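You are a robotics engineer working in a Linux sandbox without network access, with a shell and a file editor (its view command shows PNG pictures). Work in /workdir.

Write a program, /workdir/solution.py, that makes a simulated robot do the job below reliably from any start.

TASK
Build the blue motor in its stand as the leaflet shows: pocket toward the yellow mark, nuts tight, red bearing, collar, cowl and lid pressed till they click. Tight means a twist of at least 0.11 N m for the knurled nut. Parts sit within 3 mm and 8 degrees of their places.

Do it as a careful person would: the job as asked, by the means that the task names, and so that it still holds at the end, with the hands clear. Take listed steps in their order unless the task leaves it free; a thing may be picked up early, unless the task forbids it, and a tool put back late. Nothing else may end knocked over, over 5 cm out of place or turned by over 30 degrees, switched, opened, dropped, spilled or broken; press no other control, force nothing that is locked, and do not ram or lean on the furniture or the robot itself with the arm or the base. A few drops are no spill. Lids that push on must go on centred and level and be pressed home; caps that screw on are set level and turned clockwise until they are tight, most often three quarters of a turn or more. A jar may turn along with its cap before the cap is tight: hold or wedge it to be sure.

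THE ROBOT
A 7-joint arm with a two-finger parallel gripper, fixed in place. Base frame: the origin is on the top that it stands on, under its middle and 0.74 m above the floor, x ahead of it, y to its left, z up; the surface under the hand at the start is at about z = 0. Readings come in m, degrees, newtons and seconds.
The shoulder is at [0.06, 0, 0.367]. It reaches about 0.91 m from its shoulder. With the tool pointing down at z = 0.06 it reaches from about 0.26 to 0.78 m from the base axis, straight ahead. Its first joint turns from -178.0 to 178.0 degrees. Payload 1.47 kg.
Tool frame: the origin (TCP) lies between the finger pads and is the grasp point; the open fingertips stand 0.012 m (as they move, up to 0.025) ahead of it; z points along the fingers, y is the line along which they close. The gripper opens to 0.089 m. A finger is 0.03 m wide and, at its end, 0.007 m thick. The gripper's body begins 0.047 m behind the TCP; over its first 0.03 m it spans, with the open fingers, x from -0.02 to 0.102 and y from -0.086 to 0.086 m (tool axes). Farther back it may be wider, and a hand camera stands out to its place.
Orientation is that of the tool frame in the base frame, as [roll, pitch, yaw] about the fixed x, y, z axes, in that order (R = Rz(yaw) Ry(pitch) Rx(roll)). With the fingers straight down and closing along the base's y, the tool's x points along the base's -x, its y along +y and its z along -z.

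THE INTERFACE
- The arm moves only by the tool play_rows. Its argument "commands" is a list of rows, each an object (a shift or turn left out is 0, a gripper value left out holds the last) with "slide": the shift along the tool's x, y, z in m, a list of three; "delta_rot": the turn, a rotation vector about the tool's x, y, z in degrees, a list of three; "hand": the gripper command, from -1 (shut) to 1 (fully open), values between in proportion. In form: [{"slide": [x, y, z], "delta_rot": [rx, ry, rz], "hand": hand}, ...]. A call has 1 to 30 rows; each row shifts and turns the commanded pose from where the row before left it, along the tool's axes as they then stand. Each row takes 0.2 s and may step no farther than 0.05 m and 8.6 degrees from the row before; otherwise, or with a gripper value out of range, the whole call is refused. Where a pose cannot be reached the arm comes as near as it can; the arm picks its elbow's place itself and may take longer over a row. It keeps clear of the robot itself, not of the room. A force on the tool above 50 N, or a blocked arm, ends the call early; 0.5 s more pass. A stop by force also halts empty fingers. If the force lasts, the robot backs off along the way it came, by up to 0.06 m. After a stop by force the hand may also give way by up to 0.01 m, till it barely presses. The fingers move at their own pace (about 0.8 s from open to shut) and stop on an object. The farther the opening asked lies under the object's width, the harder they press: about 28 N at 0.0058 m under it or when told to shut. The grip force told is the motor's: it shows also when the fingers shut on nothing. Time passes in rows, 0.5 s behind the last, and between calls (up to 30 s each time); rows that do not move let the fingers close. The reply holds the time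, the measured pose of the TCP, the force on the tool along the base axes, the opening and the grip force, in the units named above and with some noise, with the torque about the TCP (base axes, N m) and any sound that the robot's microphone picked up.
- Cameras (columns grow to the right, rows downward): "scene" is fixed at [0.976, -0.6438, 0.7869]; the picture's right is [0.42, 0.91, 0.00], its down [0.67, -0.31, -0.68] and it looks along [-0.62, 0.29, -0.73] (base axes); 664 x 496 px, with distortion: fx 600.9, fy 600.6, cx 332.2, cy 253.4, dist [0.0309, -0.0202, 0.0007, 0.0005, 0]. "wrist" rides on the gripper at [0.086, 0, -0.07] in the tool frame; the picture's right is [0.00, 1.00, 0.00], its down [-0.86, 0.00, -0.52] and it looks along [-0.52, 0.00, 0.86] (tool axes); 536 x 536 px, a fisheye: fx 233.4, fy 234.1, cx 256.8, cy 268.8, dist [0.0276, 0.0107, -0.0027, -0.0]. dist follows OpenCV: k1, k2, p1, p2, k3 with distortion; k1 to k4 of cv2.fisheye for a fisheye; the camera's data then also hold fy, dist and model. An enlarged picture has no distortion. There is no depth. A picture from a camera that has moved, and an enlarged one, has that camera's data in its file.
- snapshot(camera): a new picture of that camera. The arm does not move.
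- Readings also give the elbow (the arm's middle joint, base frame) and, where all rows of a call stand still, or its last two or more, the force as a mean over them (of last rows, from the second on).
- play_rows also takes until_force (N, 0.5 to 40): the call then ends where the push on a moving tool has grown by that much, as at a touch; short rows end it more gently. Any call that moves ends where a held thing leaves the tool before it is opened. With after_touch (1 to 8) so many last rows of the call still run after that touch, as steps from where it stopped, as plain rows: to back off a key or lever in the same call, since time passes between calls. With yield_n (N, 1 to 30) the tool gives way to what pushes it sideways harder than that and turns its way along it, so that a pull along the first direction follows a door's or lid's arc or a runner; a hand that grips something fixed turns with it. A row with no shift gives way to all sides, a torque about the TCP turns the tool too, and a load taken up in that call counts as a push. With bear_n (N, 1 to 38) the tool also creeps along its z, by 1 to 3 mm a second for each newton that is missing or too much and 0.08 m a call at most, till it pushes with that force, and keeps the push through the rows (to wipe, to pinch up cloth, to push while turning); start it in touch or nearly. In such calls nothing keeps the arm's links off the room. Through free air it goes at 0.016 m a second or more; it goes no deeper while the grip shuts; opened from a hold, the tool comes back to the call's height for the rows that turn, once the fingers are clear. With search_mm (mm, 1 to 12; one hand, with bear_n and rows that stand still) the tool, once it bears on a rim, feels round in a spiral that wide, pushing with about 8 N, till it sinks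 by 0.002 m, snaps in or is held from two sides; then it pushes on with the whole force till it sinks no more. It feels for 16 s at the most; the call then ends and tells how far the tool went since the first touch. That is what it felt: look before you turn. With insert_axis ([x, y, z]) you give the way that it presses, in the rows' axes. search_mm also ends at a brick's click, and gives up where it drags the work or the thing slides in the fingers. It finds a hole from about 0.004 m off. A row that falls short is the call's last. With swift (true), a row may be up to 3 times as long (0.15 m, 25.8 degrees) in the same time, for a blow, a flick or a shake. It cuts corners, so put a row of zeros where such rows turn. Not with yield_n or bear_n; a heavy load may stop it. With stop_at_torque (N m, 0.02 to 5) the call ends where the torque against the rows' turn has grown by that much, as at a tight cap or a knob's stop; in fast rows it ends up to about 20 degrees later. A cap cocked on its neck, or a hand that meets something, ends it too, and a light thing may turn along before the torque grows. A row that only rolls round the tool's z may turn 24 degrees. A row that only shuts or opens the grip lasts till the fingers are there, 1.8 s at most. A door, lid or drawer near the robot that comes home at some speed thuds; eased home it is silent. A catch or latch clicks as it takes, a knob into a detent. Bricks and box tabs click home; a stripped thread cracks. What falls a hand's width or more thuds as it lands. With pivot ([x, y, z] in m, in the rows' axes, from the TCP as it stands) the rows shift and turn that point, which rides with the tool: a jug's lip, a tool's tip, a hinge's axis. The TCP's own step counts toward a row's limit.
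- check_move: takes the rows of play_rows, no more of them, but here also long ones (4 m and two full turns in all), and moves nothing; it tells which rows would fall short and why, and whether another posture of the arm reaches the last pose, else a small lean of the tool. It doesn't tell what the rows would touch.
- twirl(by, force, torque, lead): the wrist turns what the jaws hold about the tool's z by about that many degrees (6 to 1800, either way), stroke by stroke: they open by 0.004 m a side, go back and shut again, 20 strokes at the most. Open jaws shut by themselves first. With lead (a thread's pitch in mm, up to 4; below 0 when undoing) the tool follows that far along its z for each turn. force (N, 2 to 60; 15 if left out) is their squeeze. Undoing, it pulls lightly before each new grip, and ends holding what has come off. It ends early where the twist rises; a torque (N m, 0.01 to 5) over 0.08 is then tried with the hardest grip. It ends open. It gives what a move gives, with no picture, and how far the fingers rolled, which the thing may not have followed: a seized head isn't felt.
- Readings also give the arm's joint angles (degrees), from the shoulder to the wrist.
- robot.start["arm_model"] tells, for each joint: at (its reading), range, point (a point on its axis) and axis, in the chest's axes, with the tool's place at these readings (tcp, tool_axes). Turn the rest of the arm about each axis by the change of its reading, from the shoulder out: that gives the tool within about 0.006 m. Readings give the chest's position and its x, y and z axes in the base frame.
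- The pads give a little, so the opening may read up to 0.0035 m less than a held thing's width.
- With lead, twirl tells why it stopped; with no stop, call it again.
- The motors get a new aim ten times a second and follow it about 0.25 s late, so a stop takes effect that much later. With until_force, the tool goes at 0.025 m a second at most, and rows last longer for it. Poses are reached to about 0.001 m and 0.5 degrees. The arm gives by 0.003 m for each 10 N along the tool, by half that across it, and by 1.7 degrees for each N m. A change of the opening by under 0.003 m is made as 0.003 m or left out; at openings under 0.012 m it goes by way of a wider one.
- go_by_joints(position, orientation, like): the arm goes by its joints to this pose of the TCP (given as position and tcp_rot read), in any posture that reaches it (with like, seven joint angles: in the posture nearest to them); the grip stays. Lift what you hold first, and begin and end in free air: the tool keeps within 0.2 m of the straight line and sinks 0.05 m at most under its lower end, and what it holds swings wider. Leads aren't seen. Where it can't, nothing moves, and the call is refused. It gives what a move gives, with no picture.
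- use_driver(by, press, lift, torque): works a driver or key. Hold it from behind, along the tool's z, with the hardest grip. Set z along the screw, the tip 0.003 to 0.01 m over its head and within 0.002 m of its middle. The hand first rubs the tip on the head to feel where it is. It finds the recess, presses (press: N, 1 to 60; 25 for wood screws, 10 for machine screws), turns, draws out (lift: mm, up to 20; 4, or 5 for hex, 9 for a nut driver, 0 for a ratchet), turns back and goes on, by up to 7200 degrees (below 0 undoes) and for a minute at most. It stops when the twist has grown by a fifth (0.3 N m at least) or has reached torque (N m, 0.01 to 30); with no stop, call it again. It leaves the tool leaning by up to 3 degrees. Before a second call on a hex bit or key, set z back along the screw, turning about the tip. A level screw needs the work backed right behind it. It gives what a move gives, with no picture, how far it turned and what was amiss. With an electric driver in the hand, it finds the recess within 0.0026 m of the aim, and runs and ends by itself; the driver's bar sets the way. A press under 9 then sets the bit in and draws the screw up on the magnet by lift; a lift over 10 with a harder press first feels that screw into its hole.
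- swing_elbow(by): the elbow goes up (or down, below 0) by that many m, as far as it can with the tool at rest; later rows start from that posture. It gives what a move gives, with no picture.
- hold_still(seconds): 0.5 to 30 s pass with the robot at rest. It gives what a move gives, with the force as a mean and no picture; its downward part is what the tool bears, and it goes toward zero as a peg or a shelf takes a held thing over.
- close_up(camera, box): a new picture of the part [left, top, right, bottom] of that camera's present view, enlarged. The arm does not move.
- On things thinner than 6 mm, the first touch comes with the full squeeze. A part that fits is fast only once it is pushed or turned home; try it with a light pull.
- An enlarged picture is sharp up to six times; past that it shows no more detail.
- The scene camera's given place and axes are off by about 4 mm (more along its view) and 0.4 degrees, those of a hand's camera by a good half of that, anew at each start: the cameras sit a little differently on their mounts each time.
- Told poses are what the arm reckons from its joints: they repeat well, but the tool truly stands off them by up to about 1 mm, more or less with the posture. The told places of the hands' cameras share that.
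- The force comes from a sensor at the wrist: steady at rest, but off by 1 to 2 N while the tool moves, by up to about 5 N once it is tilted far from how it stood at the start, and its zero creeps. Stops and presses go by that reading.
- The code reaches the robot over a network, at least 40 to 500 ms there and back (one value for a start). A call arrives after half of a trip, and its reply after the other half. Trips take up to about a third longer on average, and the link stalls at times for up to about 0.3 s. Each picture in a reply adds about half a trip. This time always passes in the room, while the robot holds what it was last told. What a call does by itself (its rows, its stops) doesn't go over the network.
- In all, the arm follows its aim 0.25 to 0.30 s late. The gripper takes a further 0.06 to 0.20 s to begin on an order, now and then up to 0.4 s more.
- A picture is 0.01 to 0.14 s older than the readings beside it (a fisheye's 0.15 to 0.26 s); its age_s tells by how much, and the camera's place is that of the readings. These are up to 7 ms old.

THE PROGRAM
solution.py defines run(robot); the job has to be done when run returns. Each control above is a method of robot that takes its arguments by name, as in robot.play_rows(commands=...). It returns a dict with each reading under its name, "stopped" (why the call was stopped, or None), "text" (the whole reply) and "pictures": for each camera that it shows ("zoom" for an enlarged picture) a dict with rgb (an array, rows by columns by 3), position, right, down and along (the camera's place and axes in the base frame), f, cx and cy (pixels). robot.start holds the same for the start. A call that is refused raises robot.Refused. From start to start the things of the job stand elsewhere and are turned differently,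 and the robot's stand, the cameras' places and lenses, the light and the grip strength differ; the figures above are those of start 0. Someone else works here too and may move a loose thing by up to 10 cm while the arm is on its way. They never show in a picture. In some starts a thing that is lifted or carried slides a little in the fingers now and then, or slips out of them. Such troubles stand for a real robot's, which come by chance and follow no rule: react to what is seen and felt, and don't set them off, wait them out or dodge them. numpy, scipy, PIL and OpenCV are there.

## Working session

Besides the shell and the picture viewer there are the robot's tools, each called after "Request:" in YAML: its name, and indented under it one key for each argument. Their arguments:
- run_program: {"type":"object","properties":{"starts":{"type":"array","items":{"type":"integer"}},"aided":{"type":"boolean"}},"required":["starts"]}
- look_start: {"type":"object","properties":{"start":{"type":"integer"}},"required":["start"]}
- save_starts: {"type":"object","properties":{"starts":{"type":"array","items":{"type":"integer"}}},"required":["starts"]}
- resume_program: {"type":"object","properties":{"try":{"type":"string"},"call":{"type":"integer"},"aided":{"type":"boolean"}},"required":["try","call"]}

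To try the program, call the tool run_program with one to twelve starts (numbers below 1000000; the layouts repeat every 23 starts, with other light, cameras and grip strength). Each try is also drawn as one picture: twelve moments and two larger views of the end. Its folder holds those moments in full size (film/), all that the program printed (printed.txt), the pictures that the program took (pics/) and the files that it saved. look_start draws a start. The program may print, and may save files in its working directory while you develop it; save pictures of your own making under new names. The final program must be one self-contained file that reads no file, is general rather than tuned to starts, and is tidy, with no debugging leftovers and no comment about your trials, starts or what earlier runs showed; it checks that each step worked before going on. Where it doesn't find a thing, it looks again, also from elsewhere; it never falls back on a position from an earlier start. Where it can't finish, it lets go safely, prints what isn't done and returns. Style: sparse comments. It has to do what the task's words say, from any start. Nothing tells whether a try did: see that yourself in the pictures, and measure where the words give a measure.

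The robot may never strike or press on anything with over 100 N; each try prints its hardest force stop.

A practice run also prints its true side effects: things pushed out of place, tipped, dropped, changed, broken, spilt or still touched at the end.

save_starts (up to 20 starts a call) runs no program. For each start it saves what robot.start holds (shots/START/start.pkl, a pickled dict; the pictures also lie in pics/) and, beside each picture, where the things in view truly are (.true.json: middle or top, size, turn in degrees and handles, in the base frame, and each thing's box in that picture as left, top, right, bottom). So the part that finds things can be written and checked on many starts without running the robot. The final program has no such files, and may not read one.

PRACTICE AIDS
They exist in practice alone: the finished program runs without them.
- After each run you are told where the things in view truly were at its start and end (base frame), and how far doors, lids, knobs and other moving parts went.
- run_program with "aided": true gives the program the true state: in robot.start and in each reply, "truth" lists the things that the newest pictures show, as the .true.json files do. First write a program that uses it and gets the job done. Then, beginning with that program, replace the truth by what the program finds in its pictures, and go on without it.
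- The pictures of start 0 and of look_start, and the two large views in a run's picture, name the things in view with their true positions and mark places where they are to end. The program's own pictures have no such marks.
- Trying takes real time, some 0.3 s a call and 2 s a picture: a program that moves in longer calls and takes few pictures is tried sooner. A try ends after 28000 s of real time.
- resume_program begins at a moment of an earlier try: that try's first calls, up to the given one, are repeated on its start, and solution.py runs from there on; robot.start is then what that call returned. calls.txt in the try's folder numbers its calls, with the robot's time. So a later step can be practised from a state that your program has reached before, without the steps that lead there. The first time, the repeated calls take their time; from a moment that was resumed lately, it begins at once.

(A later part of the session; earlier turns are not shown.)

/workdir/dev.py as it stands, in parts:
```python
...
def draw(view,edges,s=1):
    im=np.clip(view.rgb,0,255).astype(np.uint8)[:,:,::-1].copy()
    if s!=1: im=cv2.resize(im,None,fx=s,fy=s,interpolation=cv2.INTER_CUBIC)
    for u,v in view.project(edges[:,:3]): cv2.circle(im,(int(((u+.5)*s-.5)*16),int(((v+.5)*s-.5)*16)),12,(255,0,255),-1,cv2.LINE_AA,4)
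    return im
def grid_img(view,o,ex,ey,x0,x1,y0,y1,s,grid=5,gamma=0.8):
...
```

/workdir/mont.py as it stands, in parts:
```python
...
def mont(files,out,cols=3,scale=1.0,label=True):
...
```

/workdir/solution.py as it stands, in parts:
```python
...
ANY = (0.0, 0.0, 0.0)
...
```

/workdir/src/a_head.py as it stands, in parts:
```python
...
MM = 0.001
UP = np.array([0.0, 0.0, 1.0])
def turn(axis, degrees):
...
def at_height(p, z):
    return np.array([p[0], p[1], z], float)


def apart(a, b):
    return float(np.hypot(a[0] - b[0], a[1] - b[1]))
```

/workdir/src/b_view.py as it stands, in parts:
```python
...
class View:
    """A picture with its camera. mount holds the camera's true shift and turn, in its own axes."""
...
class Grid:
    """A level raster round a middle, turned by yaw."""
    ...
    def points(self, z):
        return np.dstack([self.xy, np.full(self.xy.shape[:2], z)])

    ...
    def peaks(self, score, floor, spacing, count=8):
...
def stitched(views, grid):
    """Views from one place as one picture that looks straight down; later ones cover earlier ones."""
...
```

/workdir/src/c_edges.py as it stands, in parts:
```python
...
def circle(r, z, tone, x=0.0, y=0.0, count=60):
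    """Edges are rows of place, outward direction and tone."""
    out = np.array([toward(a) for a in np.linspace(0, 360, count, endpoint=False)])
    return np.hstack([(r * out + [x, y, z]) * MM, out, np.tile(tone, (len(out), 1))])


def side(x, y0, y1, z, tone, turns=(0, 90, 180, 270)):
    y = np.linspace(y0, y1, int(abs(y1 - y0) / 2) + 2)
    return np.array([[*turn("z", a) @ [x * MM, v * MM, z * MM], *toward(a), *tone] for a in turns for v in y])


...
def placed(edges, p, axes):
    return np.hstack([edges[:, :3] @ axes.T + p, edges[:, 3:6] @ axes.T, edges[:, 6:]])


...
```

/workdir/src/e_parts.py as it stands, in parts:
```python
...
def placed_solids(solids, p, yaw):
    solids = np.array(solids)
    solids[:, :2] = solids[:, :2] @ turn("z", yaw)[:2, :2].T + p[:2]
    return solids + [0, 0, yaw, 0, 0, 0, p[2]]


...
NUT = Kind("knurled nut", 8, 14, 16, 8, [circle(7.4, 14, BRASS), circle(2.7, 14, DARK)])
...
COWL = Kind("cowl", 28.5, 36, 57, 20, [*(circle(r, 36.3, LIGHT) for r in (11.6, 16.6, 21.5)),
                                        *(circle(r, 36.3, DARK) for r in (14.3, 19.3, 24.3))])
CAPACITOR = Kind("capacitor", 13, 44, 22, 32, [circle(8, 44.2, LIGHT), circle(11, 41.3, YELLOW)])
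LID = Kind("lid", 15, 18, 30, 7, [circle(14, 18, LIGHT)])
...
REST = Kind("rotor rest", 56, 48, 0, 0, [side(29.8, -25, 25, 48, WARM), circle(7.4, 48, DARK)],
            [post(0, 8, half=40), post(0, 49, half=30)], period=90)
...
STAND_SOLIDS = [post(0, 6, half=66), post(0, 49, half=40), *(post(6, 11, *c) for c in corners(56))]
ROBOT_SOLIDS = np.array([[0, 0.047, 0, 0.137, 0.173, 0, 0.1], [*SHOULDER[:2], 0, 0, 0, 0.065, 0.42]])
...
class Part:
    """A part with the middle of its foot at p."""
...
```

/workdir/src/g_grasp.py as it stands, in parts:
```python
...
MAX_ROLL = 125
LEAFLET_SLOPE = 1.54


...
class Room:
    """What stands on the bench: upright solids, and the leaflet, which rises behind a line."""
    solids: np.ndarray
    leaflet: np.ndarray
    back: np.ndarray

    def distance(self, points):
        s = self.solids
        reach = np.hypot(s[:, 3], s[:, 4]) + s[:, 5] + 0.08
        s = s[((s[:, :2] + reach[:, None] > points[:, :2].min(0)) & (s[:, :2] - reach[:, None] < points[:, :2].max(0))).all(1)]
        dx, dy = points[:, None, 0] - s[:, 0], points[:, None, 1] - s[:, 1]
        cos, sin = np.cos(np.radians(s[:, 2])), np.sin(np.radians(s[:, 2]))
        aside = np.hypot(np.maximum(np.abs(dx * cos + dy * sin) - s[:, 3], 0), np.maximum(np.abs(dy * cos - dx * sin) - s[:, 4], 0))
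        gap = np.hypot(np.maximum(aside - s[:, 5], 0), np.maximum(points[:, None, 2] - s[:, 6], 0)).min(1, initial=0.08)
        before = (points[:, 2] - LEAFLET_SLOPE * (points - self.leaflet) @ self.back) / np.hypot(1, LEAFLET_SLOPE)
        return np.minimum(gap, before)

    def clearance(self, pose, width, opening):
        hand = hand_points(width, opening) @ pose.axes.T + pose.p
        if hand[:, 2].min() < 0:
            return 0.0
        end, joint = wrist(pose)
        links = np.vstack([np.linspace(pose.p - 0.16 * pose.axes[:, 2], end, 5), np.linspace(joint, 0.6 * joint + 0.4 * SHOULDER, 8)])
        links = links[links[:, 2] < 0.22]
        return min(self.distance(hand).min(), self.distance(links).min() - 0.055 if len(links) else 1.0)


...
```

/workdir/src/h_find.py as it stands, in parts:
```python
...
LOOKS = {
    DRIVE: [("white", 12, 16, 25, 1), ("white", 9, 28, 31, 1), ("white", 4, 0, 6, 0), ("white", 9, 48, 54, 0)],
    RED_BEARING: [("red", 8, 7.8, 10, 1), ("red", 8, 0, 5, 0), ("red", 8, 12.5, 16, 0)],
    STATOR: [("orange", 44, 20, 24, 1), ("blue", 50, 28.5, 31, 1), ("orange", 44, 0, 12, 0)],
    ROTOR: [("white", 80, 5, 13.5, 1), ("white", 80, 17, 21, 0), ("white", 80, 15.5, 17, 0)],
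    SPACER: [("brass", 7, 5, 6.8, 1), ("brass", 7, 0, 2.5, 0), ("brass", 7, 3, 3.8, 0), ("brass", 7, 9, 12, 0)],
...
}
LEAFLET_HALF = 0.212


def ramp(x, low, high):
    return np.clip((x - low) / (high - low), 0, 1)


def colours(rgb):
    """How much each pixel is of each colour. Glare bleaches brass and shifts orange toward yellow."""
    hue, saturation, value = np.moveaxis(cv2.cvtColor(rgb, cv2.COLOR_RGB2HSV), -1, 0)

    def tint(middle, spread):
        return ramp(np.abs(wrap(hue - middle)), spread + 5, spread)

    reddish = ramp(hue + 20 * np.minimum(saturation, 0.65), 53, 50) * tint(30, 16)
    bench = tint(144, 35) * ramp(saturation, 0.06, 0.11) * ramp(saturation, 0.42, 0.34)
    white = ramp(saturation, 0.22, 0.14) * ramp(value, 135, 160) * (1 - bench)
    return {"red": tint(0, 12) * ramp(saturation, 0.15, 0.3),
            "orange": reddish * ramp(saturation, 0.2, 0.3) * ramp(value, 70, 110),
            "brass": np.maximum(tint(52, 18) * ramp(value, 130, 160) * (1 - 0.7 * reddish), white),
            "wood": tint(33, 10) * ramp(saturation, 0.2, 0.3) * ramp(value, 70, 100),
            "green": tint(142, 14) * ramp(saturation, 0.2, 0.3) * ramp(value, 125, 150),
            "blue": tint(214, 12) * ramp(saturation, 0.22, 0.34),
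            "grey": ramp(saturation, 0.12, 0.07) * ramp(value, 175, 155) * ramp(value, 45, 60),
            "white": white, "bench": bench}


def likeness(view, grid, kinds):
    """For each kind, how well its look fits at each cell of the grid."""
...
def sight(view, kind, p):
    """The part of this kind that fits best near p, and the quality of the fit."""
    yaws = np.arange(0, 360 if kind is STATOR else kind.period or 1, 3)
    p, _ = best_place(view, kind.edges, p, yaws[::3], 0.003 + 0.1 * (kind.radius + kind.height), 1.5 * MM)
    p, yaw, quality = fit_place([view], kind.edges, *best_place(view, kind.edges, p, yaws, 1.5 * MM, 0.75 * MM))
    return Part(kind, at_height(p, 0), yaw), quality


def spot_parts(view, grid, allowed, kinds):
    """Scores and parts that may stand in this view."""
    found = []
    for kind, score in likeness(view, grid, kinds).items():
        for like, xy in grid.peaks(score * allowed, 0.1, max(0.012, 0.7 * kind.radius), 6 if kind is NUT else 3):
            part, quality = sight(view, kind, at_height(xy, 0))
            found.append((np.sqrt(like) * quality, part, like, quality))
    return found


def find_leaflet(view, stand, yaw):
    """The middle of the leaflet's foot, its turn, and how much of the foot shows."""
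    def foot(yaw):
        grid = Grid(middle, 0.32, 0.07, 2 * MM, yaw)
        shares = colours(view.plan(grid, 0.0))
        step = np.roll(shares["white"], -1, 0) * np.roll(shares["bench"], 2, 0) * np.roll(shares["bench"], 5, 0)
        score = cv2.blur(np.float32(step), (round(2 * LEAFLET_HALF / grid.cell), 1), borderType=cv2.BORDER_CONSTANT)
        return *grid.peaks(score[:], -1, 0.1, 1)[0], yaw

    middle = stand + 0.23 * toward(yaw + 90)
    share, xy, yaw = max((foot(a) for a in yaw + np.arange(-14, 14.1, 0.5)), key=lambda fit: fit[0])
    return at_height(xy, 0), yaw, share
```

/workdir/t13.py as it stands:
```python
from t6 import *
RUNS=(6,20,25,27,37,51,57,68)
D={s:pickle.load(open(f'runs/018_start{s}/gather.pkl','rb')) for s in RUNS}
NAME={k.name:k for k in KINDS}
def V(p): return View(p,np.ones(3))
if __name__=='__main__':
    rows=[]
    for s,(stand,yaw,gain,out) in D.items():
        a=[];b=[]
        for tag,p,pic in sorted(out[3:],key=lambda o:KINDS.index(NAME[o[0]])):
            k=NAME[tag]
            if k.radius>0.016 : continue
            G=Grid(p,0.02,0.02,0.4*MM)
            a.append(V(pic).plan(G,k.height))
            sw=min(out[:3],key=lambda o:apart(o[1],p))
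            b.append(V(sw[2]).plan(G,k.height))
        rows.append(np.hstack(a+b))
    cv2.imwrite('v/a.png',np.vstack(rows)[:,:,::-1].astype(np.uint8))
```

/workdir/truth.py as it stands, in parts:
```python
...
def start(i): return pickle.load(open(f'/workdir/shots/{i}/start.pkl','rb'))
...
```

View /workdir/v/a.png

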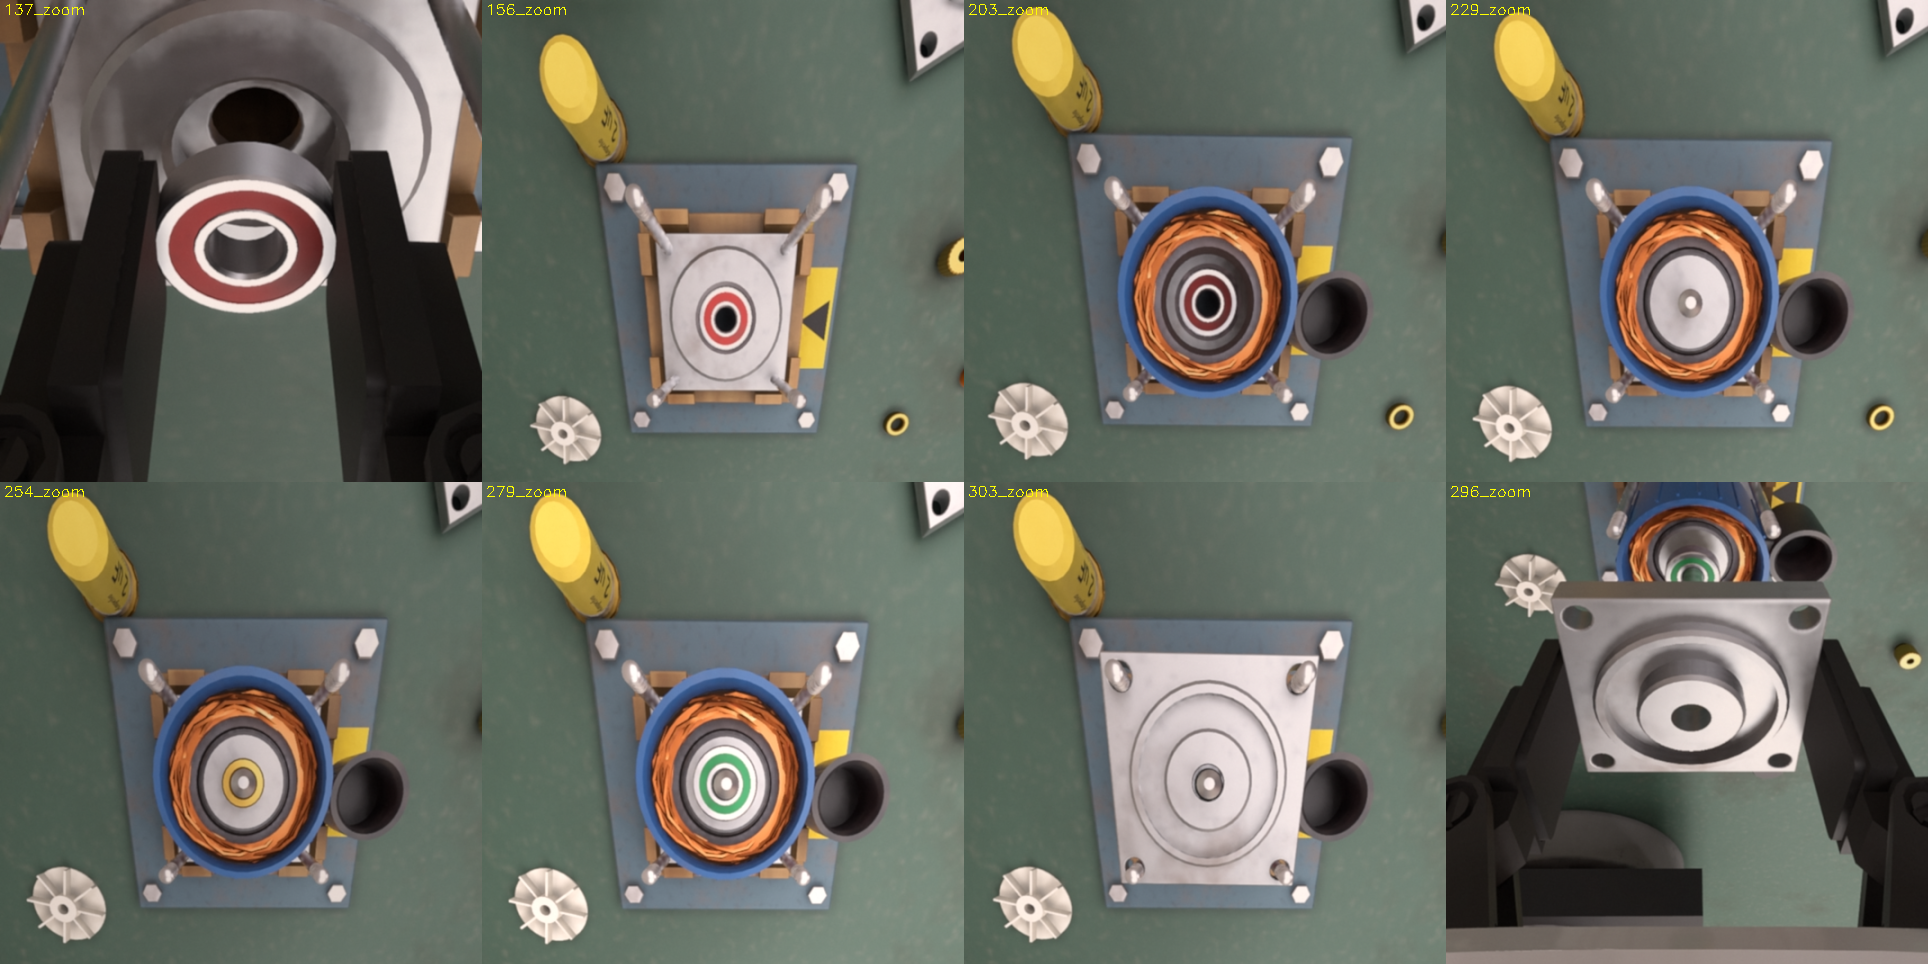

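```bash
cd /workdir && python3 - <<'E'
s=open('src/h_find.py').read()
a=s.index('    COWL: ['); b=s.index('    LID: [')
s=s[:a]+'''    COWL: [("blue", 36, 0, 6, 1), ("blue", 36, 24.5, 27, 1), ("blue", 4, 25, 28, 1), ("blue", 20, 42, 48, 0)],
    CAPACITOR: [("brass", 44, 0, 2.5, 1), ("brass", 44, 3, 9.5, 1), ("yellow", 41, 9, 10.5, 1), ("bench", 4, 8, 12, 0),
                ("yellow", 24, 30, 36, 0)],
'''+s[b:]
s=s.replace('''ROTOR: [("white", 80, 5, 13.5, 1), ("white", 80, 17, 21, 0), ("white", 80, 15.5, 17, 0)],''','''ROTOR: [("white", 78, 5, 14, 1), ("white", 78, 17, 21, 0), ("bench", 50, 0, 15, 0)],''')
s=s.replace('''    white = ramp(saturation, 0.22, 0.14)''','''    yellow = tint(52, 18) * ramp(value, 130, 160) * (1 - 0.7 * reddish)
    white = ramp(saturation, 0.22, 0.14)''')
s=s.replace('''np.maximum(tint(52, 18) * ramp(value, 130, 160) * (1 - 0.7 * reddish), white),''','''np.maximum(yellow, white),
            "yellow": yellow * ramp(saturation, 0.1, 0.2),''')
a=s.index('def spot_parts'); b=s.index('def find_leaflet')
s=s[:a]+'''def spot_parts(view, grid, room):
    """Scores and parts that stand in this view. Weak matches in line with something known don't count."""
    found = []
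    for kind, score in likeness(view, grid, LOOKS).items():
        for like, xy in grid.peaks(score, 0.12, max(0.012, 0.7 * kind.radius), 10 if kind is NUT else 4):
            if room.distance(at_height(xy, MM)[None])[0] > 0:
                part, quality = sight(view, kind, at_height(xy, 0))
                found.append((np.sqrt(like) * quality, part))
    kept = []
    for score, part in sorted(found, key=lambda f: -f[0]):
        ray = part.p + LOOKS[part.kind][0][1] * MM * UP - view.origin
        line = view.origin + ray * (np.arange(1, 150, 2)[:, None] * MM - view.origin[2]) / ray[2]
        foot = part.p + MM * UP + circle(0.3 * part.kind.width / MM, 0, ANY, count=8)[:, :3]
        if score > 0.2 and room.distance(foot).min() > 0 and (score > 0.5 or room.distance(line).min() > 0):
            kept.append((score, part))
            room = room.plus(part)
    return kept


'''+s[b:]
s=s.replace("grid.peaks(score[:], -1","grid.peaks(score, -1").replace("LEAFLET_HALF = 0.212\n","")
open('src/h_find.py','w').write(s)

s=open('src/g_grasp.py').read()
s=s.replace('LEAFLET_SLOPE = 1.54\n','LEAFLET_SLOPE, LEAFLET_HALF = 1.54, 0.212\n')
s=s.replace('''the leaflet, which rises behind a line."""
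    solids: np.ndarray
    leaflet: np.ndarray
    back: np.ndarray
''','''the leaflet, which rises behind its foot."""
    solids: np.ndarray
    leaflet: np.ndarray
    leaflet_yaw: float

    def plus(self, *parts):
        return Room(np.vstack([self.solids, *(part.solids for part in parts)]), self.leaflet, self.leaflet_yaw)
''')
s=s.replace('''        before = (points[:, 2] - LEAFLET_SLOPE * (points - self.leaflet) @ self.back) / np.hypot(1, LEAFLET_SLOPE)
        return np.minimum(gap, before)
''','''        x, y, z = ((points - self.leaflet) @ turn("z", self.leaflet_yaw)).T
        return np.minimum(gap, np.maximum((z - LEAFLET_SLOPE * y) / np.hypot(1, LEAFLET_SLOPE), np.abs(x) - LEAFLET_HALF - 0.005))
''')
open('src/g_grasp.py','w').write(s)
E
cat > t15.py <<'E'
from t13 import *
import time
from multiprocessing import Pool
def one(s):
    stand,yaw,gain,out=D[s]; t=time.time()
    sw=[V(o[2]) for o in out[:3]]
    plan=stitched([sw[0],sw[2],sw[1]],Grid(stand,0.5,0.32,MM,yaw))
    lp,ly,ls=find_leaflet(plan,stand,yaw)
    room=Room(np.vstack([ROBOT_SOLIDS,placed_solids(STAND_SOLIDS,stand,yaw)]),lp,ly)
    P=[Part(NAME[o[0]],o[1]) for o in out[3:]]+[Part(REST,stand+turn('z',yaw)@[0.16,0.062,0],yaw)]
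    res=[]
    for j,(tag,c,pic) in enumerate(out):
        v=V(pic); G=Grid(c,0.2,0.26,MM,yaw) if j<3 else Grid(c,0.1,0.1,MM,yaw)
        F=spot_parts(v,G,room); seen=set()
        for sc,p in F:
            m=[x for x in P if x.kind is p.kind and apart(x.p,p.p)<0.006]
            n=min(P,key=lambda x:apart(x.p,p.p))
            if m: seen.add(id(m[0]))
            g=(p.p-c)@turn('z',yaw)
            if not m or (abs(g[0])<0.145 if j<3 else apart(p.p,c)<0.006): res.append((s,j,p.kind.name,bool(m),sc,n.kind.name,apart(n.p,p.p)))
        for x in P:
            g=(x.p-c)@turn('z',yaw)
            if id(x) not in seen and (abs(g[0])<0.145 if j<3 else apart(x.p,c)<0.001): res.append((s,j,x.kind.name,True,0,'',0))
    return res
cv2.setNumThreads(1)
R=sum(Pool(2).map(one,RUNS),[])
for k in LOOKS:
    for sweep in (1,0):
        T=sorted([r for r in R if r[2]==k.name and r[3] and (r[1]<3)==sweep],key=lambda r:r[4]); F=sorted([r for r in R if r[2]==k.name and not r[3] and (r[1]<3)==sweep],key=lambda r:-r[4])
        print('%-8s'%k.name[:8],'SW' if sweep else 'top','T',' '.join('%.2f(%d.%d)'%(r[4],r[0],r[1]) for r in T[:3]),'med %.2f'%np.median([r[4] for r in T] or [0]),' F',' '.join('%.2f(%d.%d %s+%.0f)'%(r[4],r[0],r[1],r[5][:5],r[6]*1000) for r in F[:3]))
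E
time OMP_NUM_THREADS=1 python3 t15.py
```

```text
drive en SW T 0.82(37.1) 0.85(6.0) 0.85(37.0) med 0.89  F 
drive en top T 0.77(25.7) 0.83(27.5) 0.90(57.3) med 0.92  F 
red bear SW T 0.73(57.1) 0.85(20.1) 0.92(51.1) med 0.94  F 
red bear top T 0.81(25.15) 0.81(20.17) 0.84(68.7) med 0.85  F 
stator   SW T 0.00(6.0) 0.66(37.0) 0.73(57.1) med 0.73  F 
stator   top T 0.00(6.11) 0.58(20.10) 0.61(37.3) med 0.78  F 
rotor    SW T 0.00(6.0) 0.37(20.2) 0.56(37.2) med 0.62  F 
rotor    top T 0.00(6.17) 0.55(51.12) 0.78(27.8) med 0.84  F 0.25(20.11 fan+34) 0.21(27.3 knurl+54)
spacer   SW T 0.88(25.1) 0.92(57.0) 0.94(20.1) med 0.96  F 
spacer   top T 0.53(25.11) 0.57(68.15) 0.73(37.9) med 0.81  F 
green be SW T 0.72(20.2) 0.78(37.0) 0.88(6.1) med 0.91  F 
green be top T 0.83(68.17) 0.85(20.8) 0.90(37.5) med 0.92  F 
fan end  SW T 0.64(25.2) 0.64(51.2) 0.84(37.2) med 0.96  F 
fan end  top T 0.96(57.13) 0.96(6.13) 0.96(51.11) med 0.97  F 
knurled  SW T 0.61(6.1) 0.65(51.0) 0.67(27.1) med 0.95  F 
knurled  top T 0.73(57.9) 0.75(25.3) 0.75(20.15) med 0.97  F 0.40(27.8 fan e+36) 0.25(25.10 fan e+38) 0.23(68.11 fan e+37)
fan      SW T 0.57(27.1) 0.62(57.2) 0.80(68.2) med 0.82  F 
fan      top T 0.80(20.14) 0.84(27.16) 0.87(51.14) med 0.93  F 0.23(20.11 fan e+38)
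collar   SW T 0.77(6.1) 0.83(57.0) 0.88(27.2) med 0.96  F 
collar   top T 0.88(57.4) 0.97(6.9) 0.99(20.3) med 1.00  F 0.27(68.14 stato+29) 0.25(68.16 stato+19) 0.23(27.16 rotor+35)
cowl     SW T 0.94(68.2) 0.96(51.2) 0.97(20.2) med 0.97  F 
cowl     top T 0.92(20.12) 0.95(6.15) 0.95(68.4) med 0.96  F 
capacito SW T 0.50(37.0) 0.50(20.0) 0.76(51.0) med 0.85  F 
capacito top T 0.61(37.15) 0.92(20.18) 0.95(51.8) med 0.96  F 0.23(57.7 capac+17)
lid      SW T 0.68(57.0) 0.87(51.1) 0.95(27.1) med 0.99  F 
lid      top T 0.80(57.18) 0.97(6.4) 0.97(27.7) med 1.00  F 0.26(6.17 rotor+23)
rotor re SW T 0.84(6.2) 0.85(68.2) 0.86(20.2) med 0.98  F 
rotor re top T  med 0.00  F 0.30(68.15 rotor+16) 0.27(51.13 rotor+25) 0.25(68.8 rotor+31)
real	1m14.421s
user	2m22.955s
sys	0m1.240s
```

```bash
cd /workdir && cat > t18.py <<'E'
from t13 import *
stand,yaw,gain,out=D[6]
print([(o[0],o[1]) for o in out if o[0] in('stator','rotor')])
v=V(out[0][2]); im=grid_img(v,np.zeros(3),[1,0,0],[0,-1,0],-50,330,-260,260,0.7,grid=20)
s=start(6); v=View(s['pictures']['scene'],np.ones(3)); e=placed(np.vstack([side(137,-126,220,z,ANY,turns=(0,)) for z in (0,100)]),0,np.eye(3))
mont([im,draw(v,e,1.5)],'v/a.png',2)
E
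python3 t18.py
```

```text
[('stator', array([0.167, 0.065, 0.   ])), ('rotor', array([0.197, 0.151, 0.   ]))]
```

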